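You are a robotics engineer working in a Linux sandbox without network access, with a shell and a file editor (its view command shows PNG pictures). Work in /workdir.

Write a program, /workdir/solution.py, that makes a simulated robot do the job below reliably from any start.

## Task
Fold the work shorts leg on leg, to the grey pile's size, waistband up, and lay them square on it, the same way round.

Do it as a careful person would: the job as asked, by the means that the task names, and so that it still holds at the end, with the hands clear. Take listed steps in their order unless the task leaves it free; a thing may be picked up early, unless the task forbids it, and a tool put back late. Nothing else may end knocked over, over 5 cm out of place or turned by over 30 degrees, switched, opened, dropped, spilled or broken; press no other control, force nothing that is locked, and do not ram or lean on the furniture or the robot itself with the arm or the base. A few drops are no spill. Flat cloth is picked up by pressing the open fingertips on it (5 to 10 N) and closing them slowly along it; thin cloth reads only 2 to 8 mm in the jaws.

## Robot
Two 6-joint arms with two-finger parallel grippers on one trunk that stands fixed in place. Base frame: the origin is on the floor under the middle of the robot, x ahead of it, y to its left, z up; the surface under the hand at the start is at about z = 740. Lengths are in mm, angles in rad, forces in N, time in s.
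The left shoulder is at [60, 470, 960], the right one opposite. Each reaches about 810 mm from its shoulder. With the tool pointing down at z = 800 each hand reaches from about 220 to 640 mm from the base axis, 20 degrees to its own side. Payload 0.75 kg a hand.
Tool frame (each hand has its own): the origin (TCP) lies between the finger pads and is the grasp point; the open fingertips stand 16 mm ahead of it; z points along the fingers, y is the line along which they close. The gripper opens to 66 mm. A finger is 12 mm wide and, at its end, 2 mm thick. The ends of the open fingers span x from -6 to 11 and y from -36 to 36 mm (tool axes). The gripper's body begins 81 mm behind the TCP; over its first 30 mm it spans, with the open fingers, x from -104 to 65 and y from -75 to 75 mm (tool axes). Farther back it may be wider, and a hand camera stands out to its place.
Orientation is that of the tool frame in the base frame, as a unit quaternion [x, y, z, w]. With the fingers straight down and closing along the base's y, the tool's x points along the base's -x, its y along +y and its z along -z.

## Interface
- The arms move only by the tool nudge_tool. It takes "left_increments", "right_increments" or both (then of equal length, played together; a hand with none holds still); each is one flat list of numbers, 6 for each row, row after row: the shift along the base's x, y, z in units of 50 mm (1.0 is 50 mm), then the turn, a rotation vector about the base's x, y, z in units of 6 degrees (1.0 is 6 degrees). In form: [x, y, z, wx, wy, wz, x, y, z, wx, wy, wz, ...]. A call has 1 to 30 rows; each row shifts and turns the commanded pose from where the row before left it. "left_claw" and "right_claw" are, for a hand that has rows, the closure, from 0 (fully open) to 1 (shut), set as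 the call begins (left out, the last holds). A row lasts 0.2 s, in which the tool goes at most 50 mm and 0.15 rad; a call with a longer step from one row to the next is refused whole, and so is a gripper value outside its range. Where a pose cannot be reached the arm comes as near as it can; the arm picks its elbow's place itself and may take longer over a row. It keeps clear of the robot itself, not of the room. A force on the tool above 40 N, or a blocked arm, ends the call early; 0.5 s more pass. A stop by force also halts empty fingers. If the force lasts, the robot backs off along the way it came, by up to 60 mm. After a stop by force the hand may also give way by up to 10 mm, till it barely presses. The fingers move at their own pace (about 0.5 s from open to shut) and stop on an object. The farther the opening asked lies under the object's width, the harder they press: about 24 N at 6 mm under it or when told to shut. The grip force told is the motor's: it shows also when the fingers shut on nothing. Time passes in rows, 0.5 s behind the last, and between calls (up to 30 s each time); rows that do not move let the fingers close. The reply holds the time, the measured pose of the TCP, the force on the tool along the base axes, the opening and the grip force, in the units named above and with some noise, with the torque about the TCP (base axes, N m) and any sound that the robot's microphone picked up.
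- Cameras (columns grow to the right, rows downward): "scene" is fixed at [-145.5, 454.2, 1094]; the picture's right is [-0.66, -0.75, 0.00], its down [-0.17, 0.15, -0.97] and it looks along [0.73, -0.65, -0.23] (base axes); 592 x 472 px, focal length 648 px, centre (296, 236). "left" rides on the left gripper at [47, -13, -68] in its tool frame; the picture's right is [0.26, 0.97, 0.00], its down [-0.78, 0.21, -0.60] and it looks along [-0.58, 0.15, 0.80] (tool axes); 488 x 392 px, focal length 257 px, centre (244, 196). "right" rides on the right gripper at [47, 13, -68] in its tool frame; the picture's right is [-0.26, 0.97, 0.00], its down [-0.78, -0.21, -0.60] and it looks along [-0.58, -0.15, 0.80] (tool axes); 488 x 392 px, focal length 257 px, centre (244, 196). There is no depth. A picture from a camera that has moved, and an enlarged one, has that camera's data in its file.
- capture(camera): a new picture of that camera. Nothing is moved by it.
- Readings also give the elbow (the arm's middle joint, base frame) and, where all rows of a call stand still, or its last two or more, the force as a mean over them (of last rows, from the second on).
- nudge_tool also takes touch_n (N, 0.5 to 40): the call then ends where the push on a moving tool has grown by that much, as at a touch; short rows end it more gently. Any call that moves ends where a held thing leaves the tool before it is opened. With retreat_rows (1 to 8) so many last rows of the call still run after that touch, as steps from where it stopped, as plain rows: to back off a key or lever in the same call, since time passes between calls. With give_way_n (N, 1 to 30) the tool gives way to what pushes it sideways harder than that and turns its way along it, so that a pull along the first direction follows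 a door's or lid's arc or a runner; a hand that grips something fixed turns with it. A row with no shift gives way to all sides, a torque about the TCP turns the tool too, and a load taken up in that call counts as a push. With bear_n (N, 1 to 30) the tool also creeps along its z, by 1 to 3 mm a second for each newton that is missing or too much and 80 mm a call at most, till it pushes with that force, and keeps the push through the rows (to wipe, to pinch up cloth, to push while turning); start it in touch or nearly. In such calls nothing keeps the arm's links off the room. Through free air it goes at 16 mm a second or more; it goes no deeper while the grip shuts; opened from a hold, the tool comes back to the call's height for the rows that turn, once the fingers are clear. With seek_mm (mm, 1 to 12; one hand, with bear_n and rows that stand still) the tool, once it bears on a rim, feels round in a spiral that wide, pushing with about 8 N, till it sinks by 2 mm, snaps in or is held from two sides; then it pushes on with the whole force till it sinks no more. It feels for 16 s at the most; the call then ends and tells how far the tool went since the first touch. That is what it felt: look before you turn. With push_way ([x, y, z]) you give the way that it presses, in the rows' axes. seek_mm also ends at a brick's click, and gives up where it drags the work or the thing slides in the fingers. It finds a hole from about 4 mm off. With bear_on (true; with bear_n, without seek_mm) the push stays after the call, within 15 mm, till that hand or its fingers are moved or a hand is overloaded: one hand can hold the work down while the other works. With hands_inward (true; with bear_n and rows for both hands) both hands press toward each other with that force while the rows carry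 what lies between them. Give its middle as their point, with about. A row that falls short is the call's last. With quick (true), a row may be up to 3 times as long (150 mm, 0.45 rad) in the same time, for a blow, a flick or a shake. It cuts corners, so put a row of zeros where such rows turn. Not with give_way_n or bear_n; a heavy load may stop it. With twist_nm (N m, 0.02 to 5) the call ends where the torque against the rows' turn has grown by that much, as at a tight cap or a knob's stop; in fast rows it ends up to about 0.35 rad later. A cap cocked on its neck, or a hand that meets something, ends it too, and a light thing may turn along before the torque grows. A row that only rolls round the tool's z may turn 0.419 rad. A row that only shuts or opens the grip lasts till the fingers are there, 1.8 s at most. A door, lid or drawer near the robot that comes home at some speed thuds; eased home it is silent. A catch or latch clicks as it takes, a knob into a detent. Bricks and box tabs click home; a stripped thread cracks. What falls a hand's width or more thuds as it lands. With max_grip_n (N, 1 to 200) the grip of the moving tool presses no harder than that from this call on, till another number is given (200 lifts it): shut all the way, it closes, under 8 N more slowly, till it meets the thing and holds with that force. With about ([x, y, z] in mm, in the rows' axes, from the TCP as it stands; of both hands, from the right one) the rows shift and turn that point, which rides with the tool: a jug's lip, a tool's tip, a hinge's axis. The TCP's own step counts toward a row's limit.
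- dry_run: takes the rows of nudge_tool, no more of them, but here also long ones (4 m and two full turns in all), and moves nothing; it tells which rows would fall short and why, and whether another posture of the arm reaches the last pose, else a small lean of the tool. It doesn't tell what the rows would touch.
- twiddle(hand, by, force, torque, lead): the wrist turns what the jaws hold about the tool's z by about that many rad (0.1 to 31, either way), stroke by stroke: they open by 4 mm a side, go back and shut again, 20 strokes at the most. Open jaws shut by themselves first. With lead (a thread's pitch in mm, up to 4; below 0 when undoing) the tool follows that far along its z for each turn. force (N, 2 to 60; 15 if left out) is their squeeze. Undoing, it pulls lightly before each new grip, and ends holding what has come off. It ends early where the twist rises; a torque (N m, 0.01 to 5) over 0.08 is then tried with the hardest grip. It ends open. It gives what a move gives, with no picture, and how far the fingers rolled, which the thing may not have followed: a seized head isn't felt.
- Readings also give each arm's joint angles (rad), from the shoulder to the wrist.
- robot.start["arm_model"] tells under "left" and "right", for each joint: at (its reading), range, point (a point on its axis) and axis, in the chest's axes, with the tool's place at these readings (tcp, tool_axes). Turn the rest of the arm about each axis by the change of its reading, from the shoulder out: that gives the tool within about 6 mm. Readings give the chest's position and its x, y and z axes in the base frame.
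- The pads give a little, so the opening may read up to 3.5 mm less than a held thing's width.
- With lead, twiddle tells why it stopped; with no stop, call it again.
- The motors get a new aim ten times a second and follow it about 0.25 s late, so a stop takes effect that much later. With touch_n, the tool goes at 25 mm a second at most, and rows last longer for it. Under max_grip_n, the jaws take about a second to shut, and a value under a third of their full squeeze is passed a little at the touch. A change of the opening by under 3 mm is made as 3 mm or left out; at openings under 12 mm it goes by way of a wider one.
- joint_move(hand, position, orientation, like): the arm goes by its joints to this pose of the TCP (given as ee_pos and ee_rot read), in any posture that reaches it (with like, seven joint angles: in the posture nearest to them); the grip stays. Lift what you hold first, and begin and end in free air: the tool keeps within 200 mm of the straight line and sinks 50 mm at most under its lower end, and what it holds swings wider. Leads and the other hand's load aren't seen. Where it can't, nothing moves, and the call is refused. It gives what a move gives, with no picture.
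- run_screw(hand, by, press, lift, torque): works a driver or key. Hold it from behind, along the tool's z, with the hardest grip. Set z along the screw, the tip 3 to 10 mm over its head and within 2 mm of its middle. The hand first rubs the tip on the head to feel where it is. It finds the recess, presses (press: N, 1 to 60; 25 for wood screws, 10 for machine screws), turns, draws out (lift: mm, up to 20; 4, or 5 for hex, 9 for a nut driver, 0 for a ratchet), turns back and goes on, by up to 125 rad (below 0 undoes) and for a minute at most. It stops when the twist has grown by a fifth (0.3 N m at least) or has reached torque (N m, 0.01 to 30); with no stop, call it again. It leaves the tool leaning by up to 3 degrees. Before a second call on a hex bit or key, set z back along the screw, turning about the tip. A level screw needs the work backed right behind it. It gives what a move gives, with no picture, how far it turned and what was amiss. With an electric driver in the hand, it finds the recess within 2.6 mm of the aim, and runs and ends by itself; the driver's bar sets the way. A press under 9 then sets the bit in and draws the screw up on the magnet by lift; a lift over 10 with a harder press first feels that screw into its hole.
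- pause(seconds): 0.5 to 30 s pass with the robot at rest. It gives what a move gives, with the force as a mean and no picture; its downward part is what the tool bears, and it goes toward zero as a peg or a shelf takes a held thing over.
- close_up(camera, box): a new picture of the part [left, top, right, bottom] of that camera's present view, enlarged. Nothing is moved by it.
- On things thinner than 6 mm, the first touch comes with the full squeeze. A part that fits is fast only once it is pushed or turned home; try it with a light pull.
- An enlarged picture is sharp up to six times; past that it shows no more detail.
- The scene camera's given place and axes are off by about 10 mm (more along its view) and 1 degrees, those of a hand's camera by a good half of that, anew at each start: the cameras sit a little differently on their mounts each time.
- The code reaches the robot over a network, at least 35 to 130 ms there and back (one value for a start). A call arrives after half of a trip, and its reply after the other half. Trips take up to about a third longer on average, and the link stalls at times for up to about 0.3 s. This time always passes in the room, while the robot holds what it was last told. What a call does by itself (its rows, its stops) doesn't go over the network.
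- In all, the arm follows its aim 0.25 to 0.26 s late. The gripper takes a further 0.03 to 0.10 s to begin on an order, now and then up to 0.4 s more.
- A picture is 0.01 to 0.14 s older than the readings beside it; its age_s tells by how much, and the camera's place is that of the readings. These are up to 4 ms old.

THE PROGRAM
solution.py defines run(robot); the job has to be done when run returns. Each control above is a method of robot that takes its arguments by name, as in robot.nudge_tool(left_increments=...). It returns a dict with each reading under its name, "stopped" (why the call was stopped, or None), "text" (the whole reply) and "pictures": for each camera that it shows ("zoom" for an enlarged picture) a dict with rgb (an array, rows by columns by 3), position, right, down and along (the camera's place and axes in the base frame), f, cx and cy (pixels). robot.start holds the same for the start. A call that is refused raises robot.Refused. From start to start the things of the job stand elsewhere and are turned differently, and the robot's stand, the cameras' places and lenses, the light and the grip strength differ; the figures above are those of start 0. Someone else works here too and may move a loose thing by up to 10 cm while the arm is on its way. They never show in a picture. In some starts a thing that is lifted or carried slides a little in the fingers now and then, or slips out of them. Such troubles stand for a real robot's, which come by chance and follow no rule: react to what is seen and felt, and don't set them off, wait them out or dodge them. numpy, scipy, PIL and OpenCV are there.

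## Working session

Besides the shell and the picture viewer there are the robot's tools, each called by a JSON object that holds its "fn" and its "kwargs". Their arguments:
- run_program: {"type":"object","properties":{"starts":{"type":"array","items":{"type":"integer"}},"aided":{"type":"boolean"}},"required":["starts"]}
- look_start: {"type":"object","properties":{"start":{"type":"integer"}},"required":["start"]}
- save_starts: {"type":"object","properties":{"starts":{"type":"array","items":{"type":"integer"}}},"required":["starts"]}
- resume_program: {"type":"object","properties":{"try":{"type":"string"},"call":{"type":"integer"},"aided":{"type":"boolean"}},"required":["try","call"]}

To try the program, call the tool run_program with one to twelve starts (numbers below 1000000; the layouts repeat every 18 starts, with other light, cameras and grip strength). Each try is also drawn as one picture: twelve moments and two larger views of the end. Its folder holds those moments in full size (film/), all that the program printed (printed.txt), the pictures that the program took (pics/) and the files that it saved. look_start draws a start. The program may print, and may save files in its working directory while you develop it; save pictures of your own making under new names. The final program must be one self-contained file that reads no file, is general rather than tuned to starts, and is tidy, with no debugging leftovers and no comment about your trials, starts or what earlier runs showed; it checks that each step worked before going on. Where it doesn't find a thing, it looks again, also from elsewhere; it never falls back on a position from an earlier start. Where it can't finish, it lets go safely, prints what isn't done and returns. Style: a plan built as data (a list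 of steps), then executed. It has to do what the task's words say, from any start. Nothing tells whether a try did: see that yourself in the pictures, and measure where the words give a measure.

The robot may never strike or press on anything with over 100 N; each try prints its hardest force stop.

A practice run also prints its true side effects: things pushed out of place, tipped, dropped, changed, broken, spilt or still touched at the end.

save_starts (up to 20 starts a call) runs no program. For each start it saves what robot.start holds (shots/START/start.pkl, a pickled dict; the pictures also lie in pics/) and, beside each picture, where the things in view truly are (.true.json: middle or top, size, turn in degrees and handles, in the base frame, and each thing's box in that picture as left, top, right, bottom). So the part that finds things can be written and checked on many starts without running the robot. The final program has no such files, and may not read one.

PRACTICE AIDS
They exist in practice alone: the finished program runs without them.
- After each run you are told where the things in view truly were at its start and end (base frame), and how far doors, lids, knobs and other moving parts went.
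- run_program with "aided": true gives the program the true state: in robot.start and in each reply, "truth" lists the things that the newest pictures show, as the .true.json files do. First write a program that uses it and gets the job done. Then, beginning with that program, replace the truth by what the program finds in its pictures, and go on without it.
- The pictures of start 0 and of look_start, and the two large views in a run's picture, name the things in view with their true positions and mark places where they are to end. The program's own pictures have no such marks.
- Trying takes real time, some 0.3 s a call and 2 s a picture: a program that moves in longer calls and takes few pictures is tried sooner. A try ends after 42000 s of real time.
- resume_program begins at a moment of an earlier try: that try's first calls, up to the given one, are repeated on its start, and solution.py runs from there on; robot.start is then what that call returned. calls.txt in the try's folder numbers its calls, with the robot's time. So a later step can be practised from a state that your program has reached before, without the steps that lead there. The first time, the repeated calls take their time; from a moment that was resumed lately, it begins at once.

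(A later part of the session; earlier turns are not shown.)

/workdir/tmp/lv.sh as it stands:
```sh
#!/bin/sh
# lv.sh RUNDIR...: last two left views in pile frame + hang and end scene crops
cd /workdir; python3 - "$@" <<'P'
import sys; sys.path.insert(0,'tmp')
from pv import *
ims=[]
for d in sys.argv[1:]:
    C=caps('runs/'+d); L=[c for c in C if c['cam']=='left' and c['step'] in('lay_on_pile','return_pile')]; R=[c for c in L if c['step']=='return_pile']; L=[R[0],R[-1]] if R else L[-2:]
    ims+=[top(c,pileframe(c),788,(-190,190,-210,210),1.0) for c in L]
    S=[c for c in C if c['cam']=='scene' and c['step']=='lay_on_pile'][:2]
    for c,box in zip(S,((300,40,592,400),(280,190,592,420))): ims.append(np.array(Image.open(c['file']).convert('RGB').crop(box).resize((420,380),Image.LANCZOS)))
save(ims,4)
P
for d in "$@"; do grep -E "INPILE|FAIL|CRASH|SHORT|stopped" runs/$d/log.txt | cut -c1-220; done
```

```bash
cd /workdir && tmp/lv.sh 036_start36 036_start37 036_start38 036_start39 036_start40 > /dev/null; cp tmp/m1.png tmp/m2.png; tmp/lv.sh 036_start43 036_start44 036_start48 036_start50 036_start53 >/dev/null; ls runs/036_start36
```

```text
calls.txt
caps.jsonl
film
film.png
log.txt
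pics
printed.txt
solution.py
state0.pkl
state1.pkl
state10.pkl
state2.pkl
state3.pkl
state4.pkl
state5.pkl
state6.pkl
state7.pkl
state8.pkl
state9.pkl
```

View /workdir/tmp/m2.png

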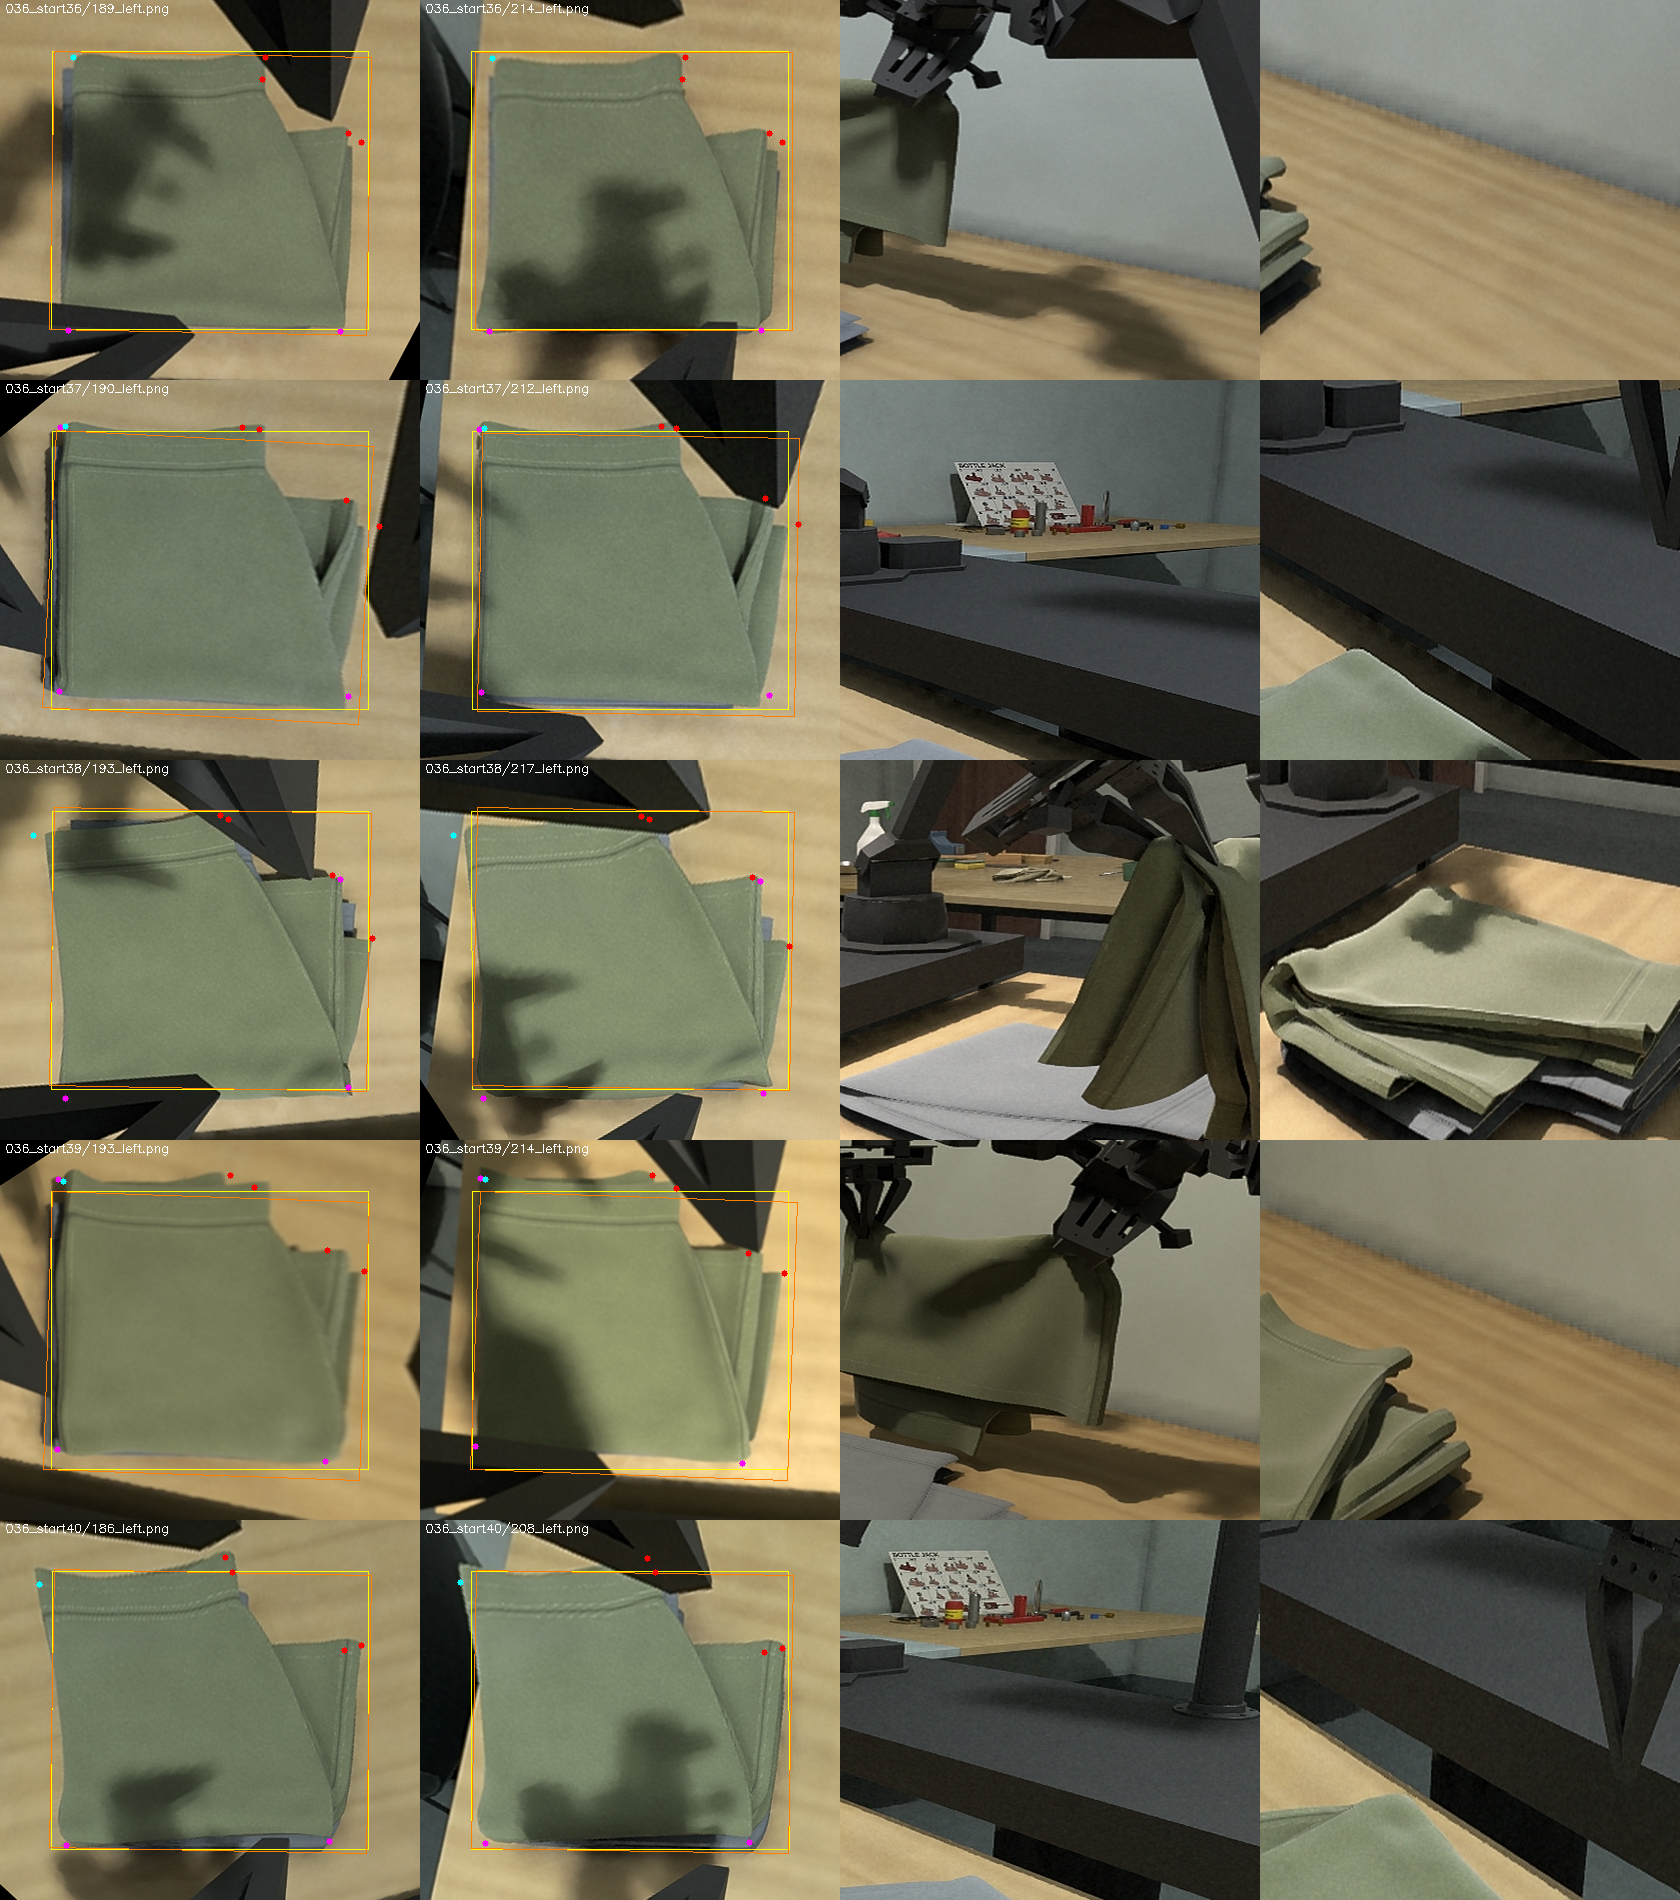

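View /workdir/tmp/m1.png

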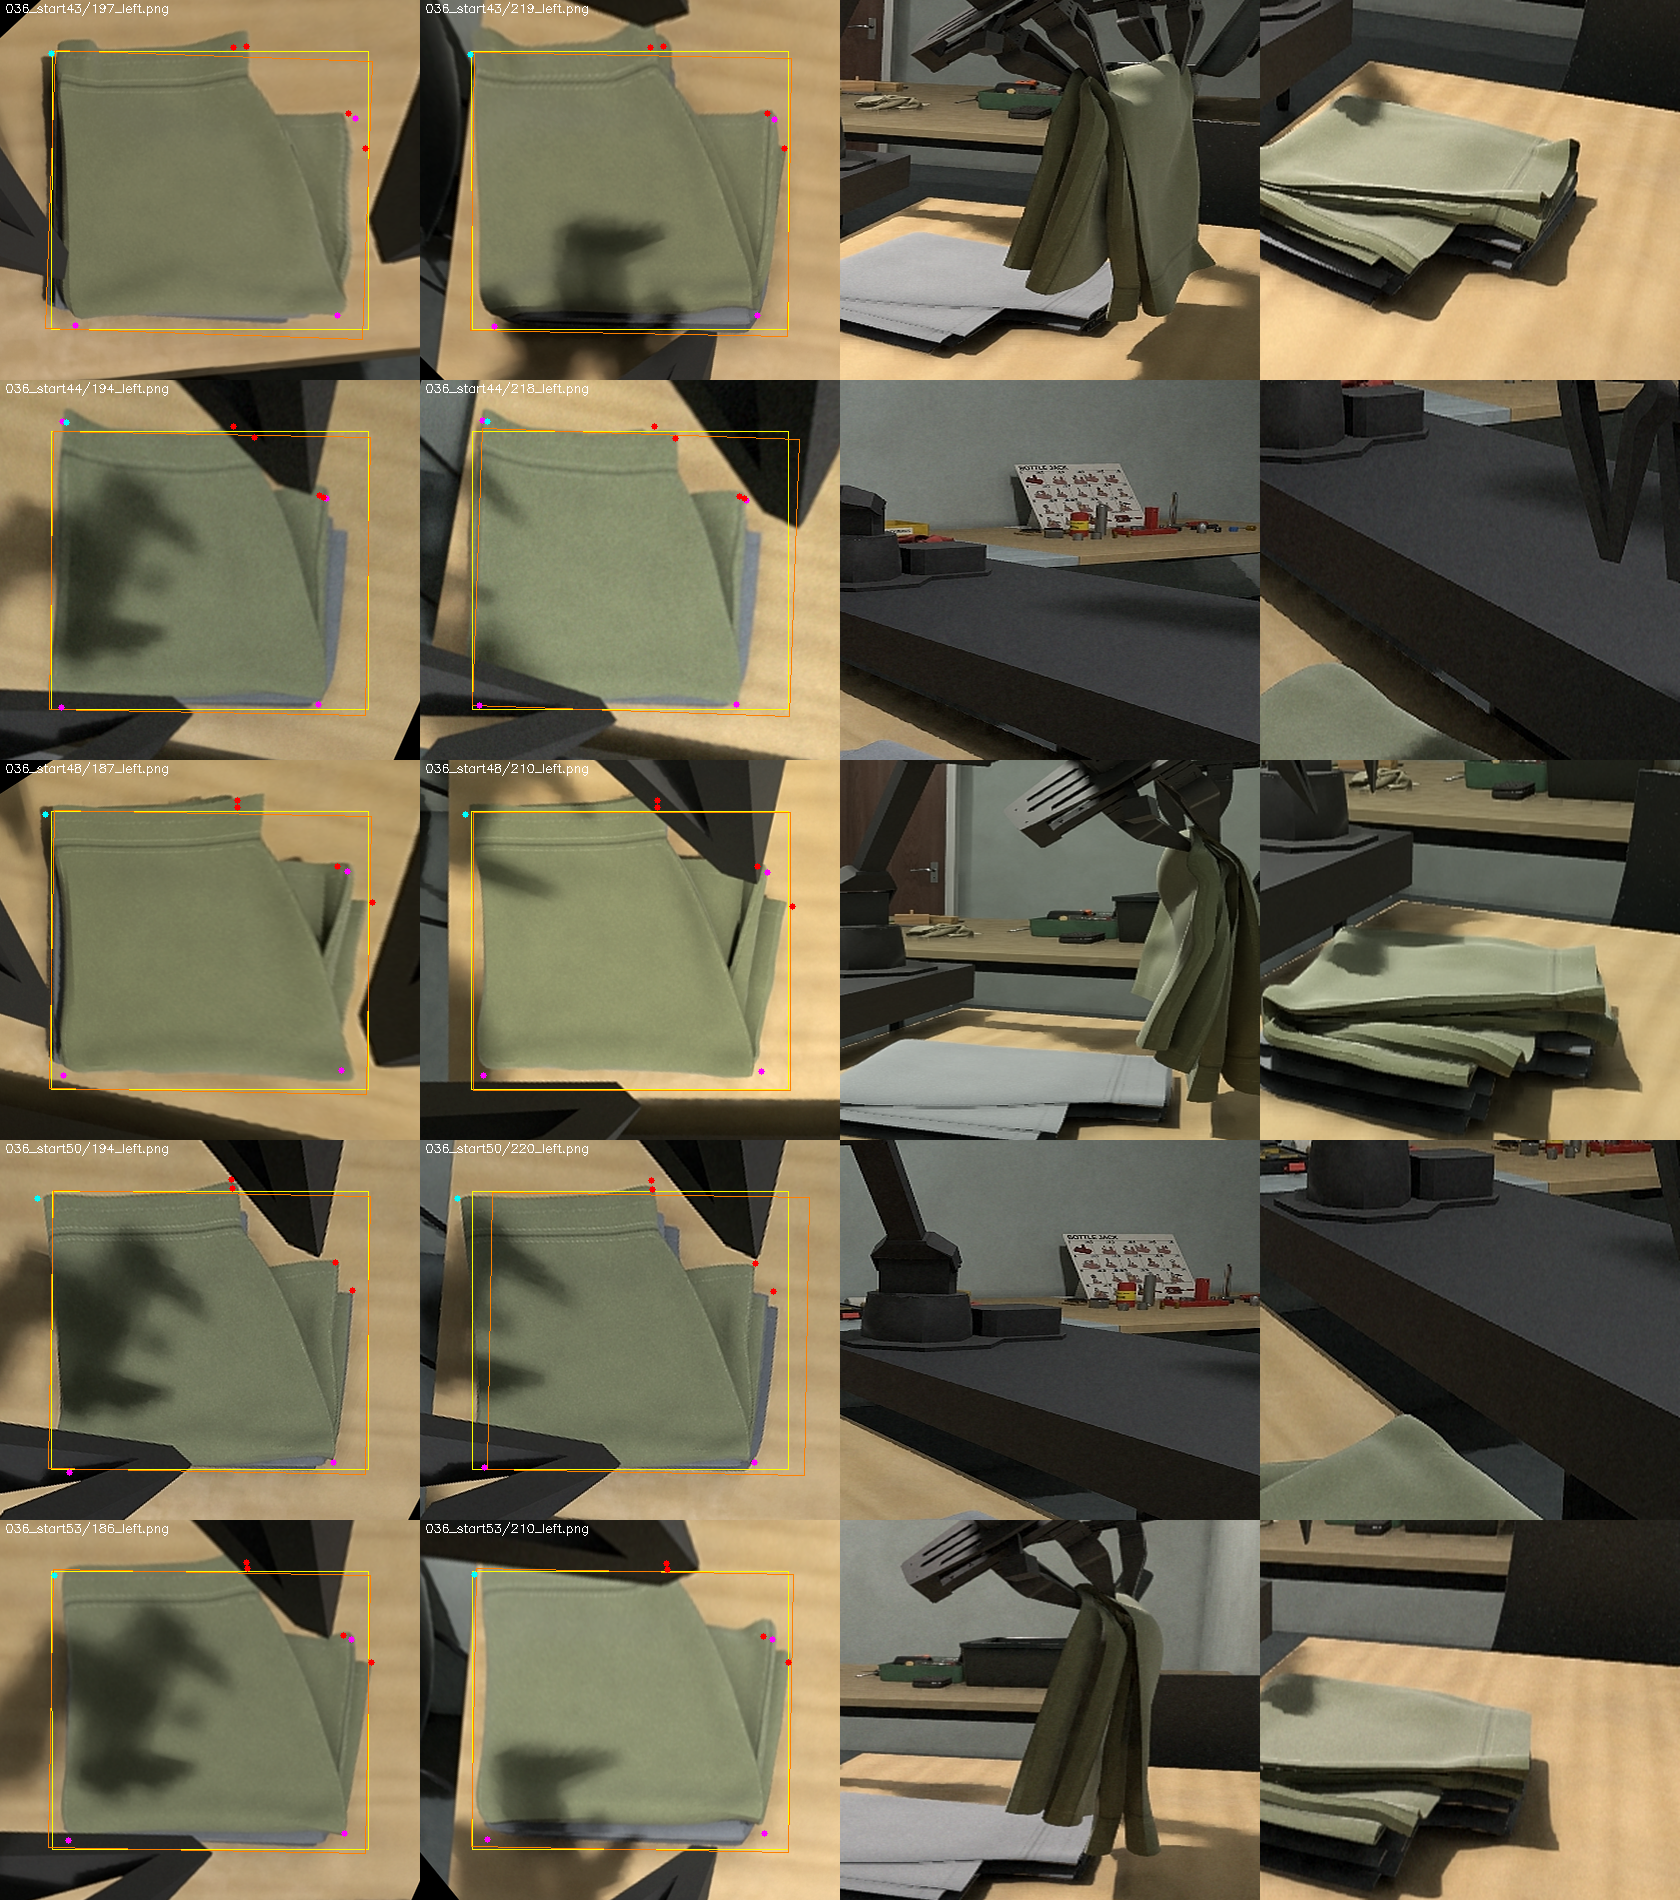

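```bash
cd /workdir && sed -n '/STEP 2/,/STEP 6/p' runs/036_start42/log.txt | cut -c1-230; echo; sed -n '/STEP 4/,$p' runs/036_start52/log.txt | cut -c1-230; cat tmp/pv.py
```

```text
STEP 2 close_legs after call 26
#27 t=38 j  l [225.6 192.3 846.9] F=[-2.  2. -0.] w=66.0 g=0.0 
#28 t=40 n left_claw=0.0 l [234.9 182.2 795.1] F=[ 0. -1.  1.] w=66.0 g=0.0 
#29 t=41 n  l [231.2 187.3 755.5] F=[0. 0. 1.] w=66.0 g=0.1 
   settled l want [230.2 186.5 756. ] err [ 0.9  0.8 -0.5] [-0.2 -0.2  0.4]
   lowered True
#31 t=43 n bear_n=7 l [231.  187.4 740.8] F=[ 1.  0. 12.] w=66.0 g=0.1 
#32 t=46 n bear_n=7 l [232.9 121.4 740.8] F=[-1.  5.  9.] w=66.0 g=0.1 
#33 t=47 n  l [229.1 126.3 850.6] F=[-0.  0. -2.] w=66.0 g=0.0 
#34 t=49 j  l [331.7 468.6 995.7] F=[ 2. -1.  0.] w=66.0 g=0.0 
STEP 3 lift_hem after call 34
#35 t=52 j  r [228.4  65.3 842.2] F=[-2. -6.  0.] w=66.0 g=0.1 
#36 t=53 n right_claw=0.0 r [231.   66.9 792.9] F=[-3. -4.  1.] w=66.0 g=0.0 
#37 t=54 n  r [232.3  68.8 754.5] F=[-4. -6.  1.] w=66.0 g=0.1 
   settled r want [230.5  68.5 756. ] err [ 1.8  0.3 -1.5] [ 0.1  0.2 -0.2]
   lowered True
#39 t=57 n bear_n=18 r [233.7  74.  744.6] F=[-1. -5. 19.] w=66.0 g=0.0 
#40 t=61 n right_claw=1,bear_n=18,max_grip_n=19 r [237.   77.6 744.1] F=[-0. -3. 19.] w=6.0 g=19.8 
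#41 t=62 n right_claw=1,max_grip_n=18 r [237.   77.7 744.1] F=[-0. -3. 18.] w=6.0 g=20.4 
#42 t=63 n right_claw=1,max_grip_n=200 r [237.   77.7 744.1] F=[-0. -4. 18.] w=6.0 g=19.9 
#43 t=64 n  r [233.1  66.2 752.7] F=[ 4.  7. -2.] w=4.0 g=32.7 
#44 t=65 n  r [234.7  75.5 782.8] F=[ 0. -0. -4.] w=4.0 g=33.0 
#45 t=67 n right_claw=1,max_grip_n=18 r [235.4  77.9 788.1] F=[ 4.  9. -2.] w=5.0 g=19.5 
#46 t=68 n right_claw=1,max_grip_n=200 r [235.2  77.6 788.4] F=[-0. -0. -2.] w=4.0 g=32.7 
   TRUTH the hem [[154, -152, 743], [147, 339, 743], [639, 297, 746], [646, -97, 749]] neck [658.0, 99.0, 743.0] top 810.0 open 0.92 piles [(335.0, 610.0, 2.0), (329.0, 616.0, -1.0)]
#48 t=70 n  r [239.6  75.  939.1] F=[ 2.  8. -1.] w=4.0 g=33.1 
#49 t=70 n  r [235.7  68.8 940.1] F=[ 3.  7. -2.] w=4.0 g=33.0 
   settled r want [235.   68.5 940. ] err [0.7 0.3 0.1] [ 0.2 -0.4 -0.4]
STEP 4 pinch_waistband after call 49
#50 t=73 j  l [516.   92.5 962.2] F=[-5.  3. -0.] w=66.0 g=0.1 
   NECK (574,92,-6.5)
   TRUTH  [[122, 69, 741], [147, 339, 742], [607, 269, 746], [556, -101, 749]] neck [573.0, 85.0, 742.0] top 961.0 open 0.7 piles [(335.0, 610.0, 2.0), (329.0, 616.0, -1.0)]
#52 t=74 n  r [258.5  68.4 934.4] F=[1. 1. 0.] w=4.0 g=33.4 
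#53 t=76 j  l [540.4  97.9 841.2] F=[-5.  5. -1.] w=66.0 g=0.1 
#54 t=76 n left_claw=0.25 l [543.6  97.  791.7] F=[-6.  5.  1.] w=50.0 g=0.1 
#55 t=78 n  l [547.6  94.5 760.2] F=[ 2. -0.  1.] w=50.0 g=0.0 
#56 t=79 n  l [543.7  97.3 751.6] F=[ 2. -1.  0.] w=50.0 g=0.1 
#57 t=79 n  l [543.   96.4 751.2] F=[ 3. -2. -1.] w=50.0 g=0.0 
#58 t=80 n  l [541.7  96.4 751.6] F=[-1.  1. -1.] w=50.0 g=0.0 
#59 t=81 n  l [542.   95.1 753.7] F=[-2.  2. -0.] w=50.0 g=0.1 
   settled l want [544.3  95.8 756. ] err [-2.3 -0.7 -2.3] [ 0.1  0.4 -0.5]
   lowered True
#61 t=84 n bear_n=16 l [552.3  88.2 742.8] F=[-4.  3. 16.] w=49.2 g=0.7 
#62 t=88 n left_claw=1,bear_n=16,max_grip_n=19 l [558.2  90.  742.8] F=[-5.  5. 17.] w=7.0 g=21.2 
#63 t=89 n left_claw=1,max_grip_n=18 l [558.2  90.  742.8] F=[-5.  6. 18.] w=6.8 g=20.6 
#64 t=90 n left_claw=1,max_grip_n=200 l [558.2  89.9 742.8] F=[-5.  5. 17.] w=6.8 g=21.2 
#65 t=91 n  l [545.5  96.  748.6] F=[ 4. -3. -2.] w=5.0 g=33.0 
#66 t=93 n  l [553.3  89.6 780.6] F=[-0.  1. -2.] w=5.0 g=33.0 
#67 t=94 n left_claw=1,max_grip_n=18 l [554.7  89.5 782.5] F=[-0.  1. -2.] w=5.5 g=17.8 
#68 t=95 n left_claw=1,max_grip_n=200 l [555.   89.3 783.4] F=[ 3. -3. -2.] w=5.0 g=33.5 
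   TRUTH the hem [[129, 73, 741], [147, 339, 742], [622, 237, 745], [561, -77, 750]] neck [578.0, 76.0, 805.0] top 950.0 open 0.7 piles [(335.0, 610.0, 2.0), (329.0, 616.0, -1.0)]
STEP 5 lay_leg_on_leg after call 69
#70 t=101 n  l [ 695.7  146.4 1136.8] F=[-6.  1. -4.] w=4.8 g=32.8 r [ 474.8 -168.3 1029.8] F=[-3. -2. -3.] w=4.0 g=32.4 
#71 t=102 n left_claw=1,max_grip_n=18 l [ 696.   146.4 1137.3] F=[-7.  2. -4.] w=5.0 g=17.7 r [ 475.3 -167.6 1030.2] F=[-2. -1. -1.] w=4.5 g=18.6 
#72 t=103 n left_claw=1,max_grip_n=200 l [ 696.2  146.5 1137.4] F=[-7.  1. -3.] w=4.8 g=32.8 r [ 475.9 -167.1 1029.7] F=[-4. -3. -3.] w=4.0 g=32.6 
#73 t=105 n  l [706.4 178.5 998.5] F=[ 0. -2.  0.] w=4.5 g=33.8 r [ 492.2 -153.7 1045.8] F=[-4. -3. -5.] w=3.8 g=33.0 
#74 t=106 n  l [707.6 179.1 985.1] F=[-8.  1. -2.] w=4.5 g=32.6 
   settled r want [ 491.9 -155.6 1048. ] err [-0.2  2.5 -2. ] [0.3 0.4 0.6] l want [710.8 184.  990. ] err [-3.2 -4.9 -4.9] [-0.2  0.6 -0.5]
#75 t=108 n  l [707.9 179.2 985.2] F=[-8. -1. -2.] w=4.5 g=33.0 r [ 491.7 -153.  1046.1] F=[-4. -1. -4.] w=3.8 g=33.1 
   TRUTH the shorts [[429, -168, 802], [460, 59, 742], [732, 206, 810], [727, 139, 817]] neck [720.0, 193.0, 1004.0] top 1063.0 open 0.2 piles [(335.0, 610.0, 2.0), (329.0, 616.0, -1.0)]
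   PROBE hang     waist [35, -7, -175] [-22, -38, -168] neck [18, -2, 18] hem [-46, 44, -244] [160, 142, -304] span 401 w 4.5 3.8
#78 t=114 n  l [528.9 311.6 770. ] F=[ 1. -4. -3.] w=4.5 g=32.9 r [275.5 -13.1 783.9] F=[ 0. -2.  0.] w=3.8 g=32.6 
#79 t=115 n  l [521.2 318.8 762.4] F=[ 1. -3. -0.] w=4.5 g=33.4 r [253.5   7.1 754.5] F=[ 0. -2.  2.] w=3.8 g=32.3 
#80 t=117 n left_claw=0.6 l [526.1 331.  762.8] F=[ 2. -0.  0.] w=26.5 g=0.0 r [244.    8.8 752.3] F=[-2. -5.  0.] w=26.8 g=0.0 
#81 t=118 n  l [507.  343.3 785.4] F=[ 3. -0. -3.] w=26.5 g=0.0 r [238.1  35.5 752.1] F=[-2. -7.  1.] w=26.8 g=0.0 
#82 t=120 n  l [503.7 344.6 880.3] F=[-0.  0. -3.] w=26.5 g=0.1 r [246.1  45.3 854. ] F=[-0.  2. -2.] w=26.8 g=0.0 
#83 t=121 n left_claw=0 l [503.5 345.3 880.8] F=[-1.  0. -2.] w=65.5 g=0.1 r [246.2  45.  854.6] F=[ 2.  1. -2.] w=65.8 g=0.1 
#84 t=123 j  l [331.3 468.8 995. ] F=[ 3. -0.  0.] w=65.5 g=0.0 
#85 t=124 j  r [339.4 -54.4 983.6] F=[5. 5. 0.] w=65.8 g=0.2 
   fit green 869 (196,25,42.8) 0.58
#87 t=127 j  r [ 294.7   20.6 1043.8] F=[1. 4. 1.] w=65.8 g=0.1 
   fit green 1679 (197,23,42.8) 0.64
   LOCATED green (197,23,42.8) guess (172,33,42.0)
   TRUTH  [[396, -198, 742], [435, 90, 741], [679, 259, 744], [651, 210, 760]] neck [515.0, 348.0, 764.0] top 770.0 open 0.53 piles [(335.0, 610.0, 2.0), (329.0, 616.0, -1.0)]
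   HALVED (197,23,42.8) [[-4, -297], [220, -112], [514, -154], [460, -171]] neck [454.  23.] top 770.0
STEP 6 make_room after call 88

STEP 4 pinch_waistband after call 49
#50 t=71 j  l [ 512.    36.4 1020.6] F=[-5.  2. -0.] w=65.9 g=0.0 
   NECK (486,-63,-7.2)
   TRUTH  [[191, 31, 763], [186, 62, 767], [483, 134, 745], [377, -198, 749]] neck [492.0, -65.0, 742.0] top 1040.0 open 0.33 piles [(422.0, 450.0, 3.0), (416.0, 455.0, 0.0)]
#52 t=72 n  r [ 260.    24.7 1004.4] F=[0. 1. 0.] w=3.5 g=33.1 
FAIL it found no way there; nothing moved
#54 t=73 n left_claw=0 l [ 512.5   35.9 1021. ] F=[-4.  1.  0.] w=65.9 g=0.1 r [ 259.7   25.3 1002.2] F=[-2. -3. -1.] w=65.9 g=0.1 
#55 t=75 j  l [331.7 468.5 995.7] F=[ 3. -0.  1.] w=65.9 g=0.0 
#56 t=77 j  r [ 331.3 -398.2  994.8] F=[3. 1. 0.] w=65.9 g=0.1 
   TRUTH END [[175, 8, 730], [205, 50, 741], [484, 135, 745], [378, -198, 749]] neck [491.0, -64.0, 743.0] top 848.0 open 0.37 piles [(422.0, 450.0, 3.0), (416.0, 455.0, 0.0)]
   INPILE END corners [[6, -610], [45, -318], [-256, -293], [-268, -459]] own [[-270, -428], [-238, -388], [45, -318], [-78, -645]] neck [42, -517] top 848.0
HOME (426,452,1.7) (426,452,1.7)
"""pv.py cols rundir:n[:z] ... : calibrated top views in the true pile frame (or BOX=base), with truth overlays"""
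import sys,json,glob,os; sys.path.insert(0,'/workdir/dev'); sys.path.insert(0,'/workdir/tmp')
from sol import *
from PIL import Image
def load(f):
    p={k:(np.array(v) if isinstance(v,list) else v) for k,v in json.load(open(f[:-4]+'.json')).items()}
    p['rgb']=np.array(Image.open(f).convert('RGB')); return p
def caps(d):
    C=[json.loads(l) for l in open(d+'/caps.jsonl')]; F=[f for f in sorted(glob.glob(d+'/pics/*.png')) if not os.path.basename(f).startswith('000')]
    F=F[-len(C):]
    for c,f in zip(C,F): c['file']=f; assert c['cam'] in f,(c['cam'],f)
    return C
def T(c,name): return sorted([t for t in c.get('truth') or [] if t['name']==name],key=lambda t:-t['centre'][2])
def pileframe(c):
    P=T(c,'folded shorts'); return Frame(*P[0]['centre'][:2],P[0]['yaw']+90) if P else None
def top(c,F,z,box=(-200,200,-220,220),s=1.0):
    v=View(c['cam'],load(c['file']),c); e=np.array(c['errors'][c['cam']])
    U,V=np.meshgrid(np.arange(0,489,8.),np.arange(0,393,8.)); px=np.c_[U.ravel(),V.ravel()]
    L=F.to_local(v.on_plane(px,z,e)); ok=np.abs(L).max(1)<900
    to=lambda L:np.c_[(box[3]-np.atleast_2d(L)[:,1])/s,(box[1]-np.atleast_2d(L)[:,0])/s]
    H=cv2.findHomography(px[ok]-.5,to(L[ok]))[0]
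    im=cv2.warpPerspective(v.rgb,H,(int((box[3]-box[2])/s),int((box[1]-box[0])/s)),flags=cv2.INTER_CUBIC)
    im=np.clip(im*(150/np.percentile(im,80)),0,255).astype('u1')
    for t,col in zip(T(c,'folded shorts'),((255,255,0),(255,128,0))):
        f=Frame(*t['centre'][:2],t['yaw']+90); cv2.polylines(im,[np.rint(to(F.to_local(f.to_base([(139,158.5),(-139,158.5),(-139,-158.5),(139,-158.5)])))).astype('i4')],True,col,1)
    for t in T(c,'work shorts'):
        for p,col in [(p,(255,0,255)) for p in t['corners']]+[(p,(255,0,0)) for p in t['own_corners']]+[(t['neck'],(0,255,255))]:
            cv2.circle(im,tuple(int(x) for x in to(F.to_local(p))[0]),3,col,-1)
    cv2.putText(im,c['file'][5:].replace('/pics',''),(5,12),0,.4,(255,255,255))
    return im
def save(ims,c):
    while len(ims)%c: ims.append(ims[0]*0)
    Image.fromarray(np.vstack([np.hstack(ims[i:i+c]) for i in range(0,len(ims),c)])).save('/workdir/tmp/m1.png')
if __name__=='__main__':
    ims=[]
    for a in sys.argv[2:]:
        d,n,*z=a.split(':'); c=[c for c in caps('runs/'+d) if c['n']==int(n)][0]
        ims.append(top(c,pileframe(c),float(z[0]) if z else 785,s=0.85))
    save(ims,int(sys.argv[1]))
```

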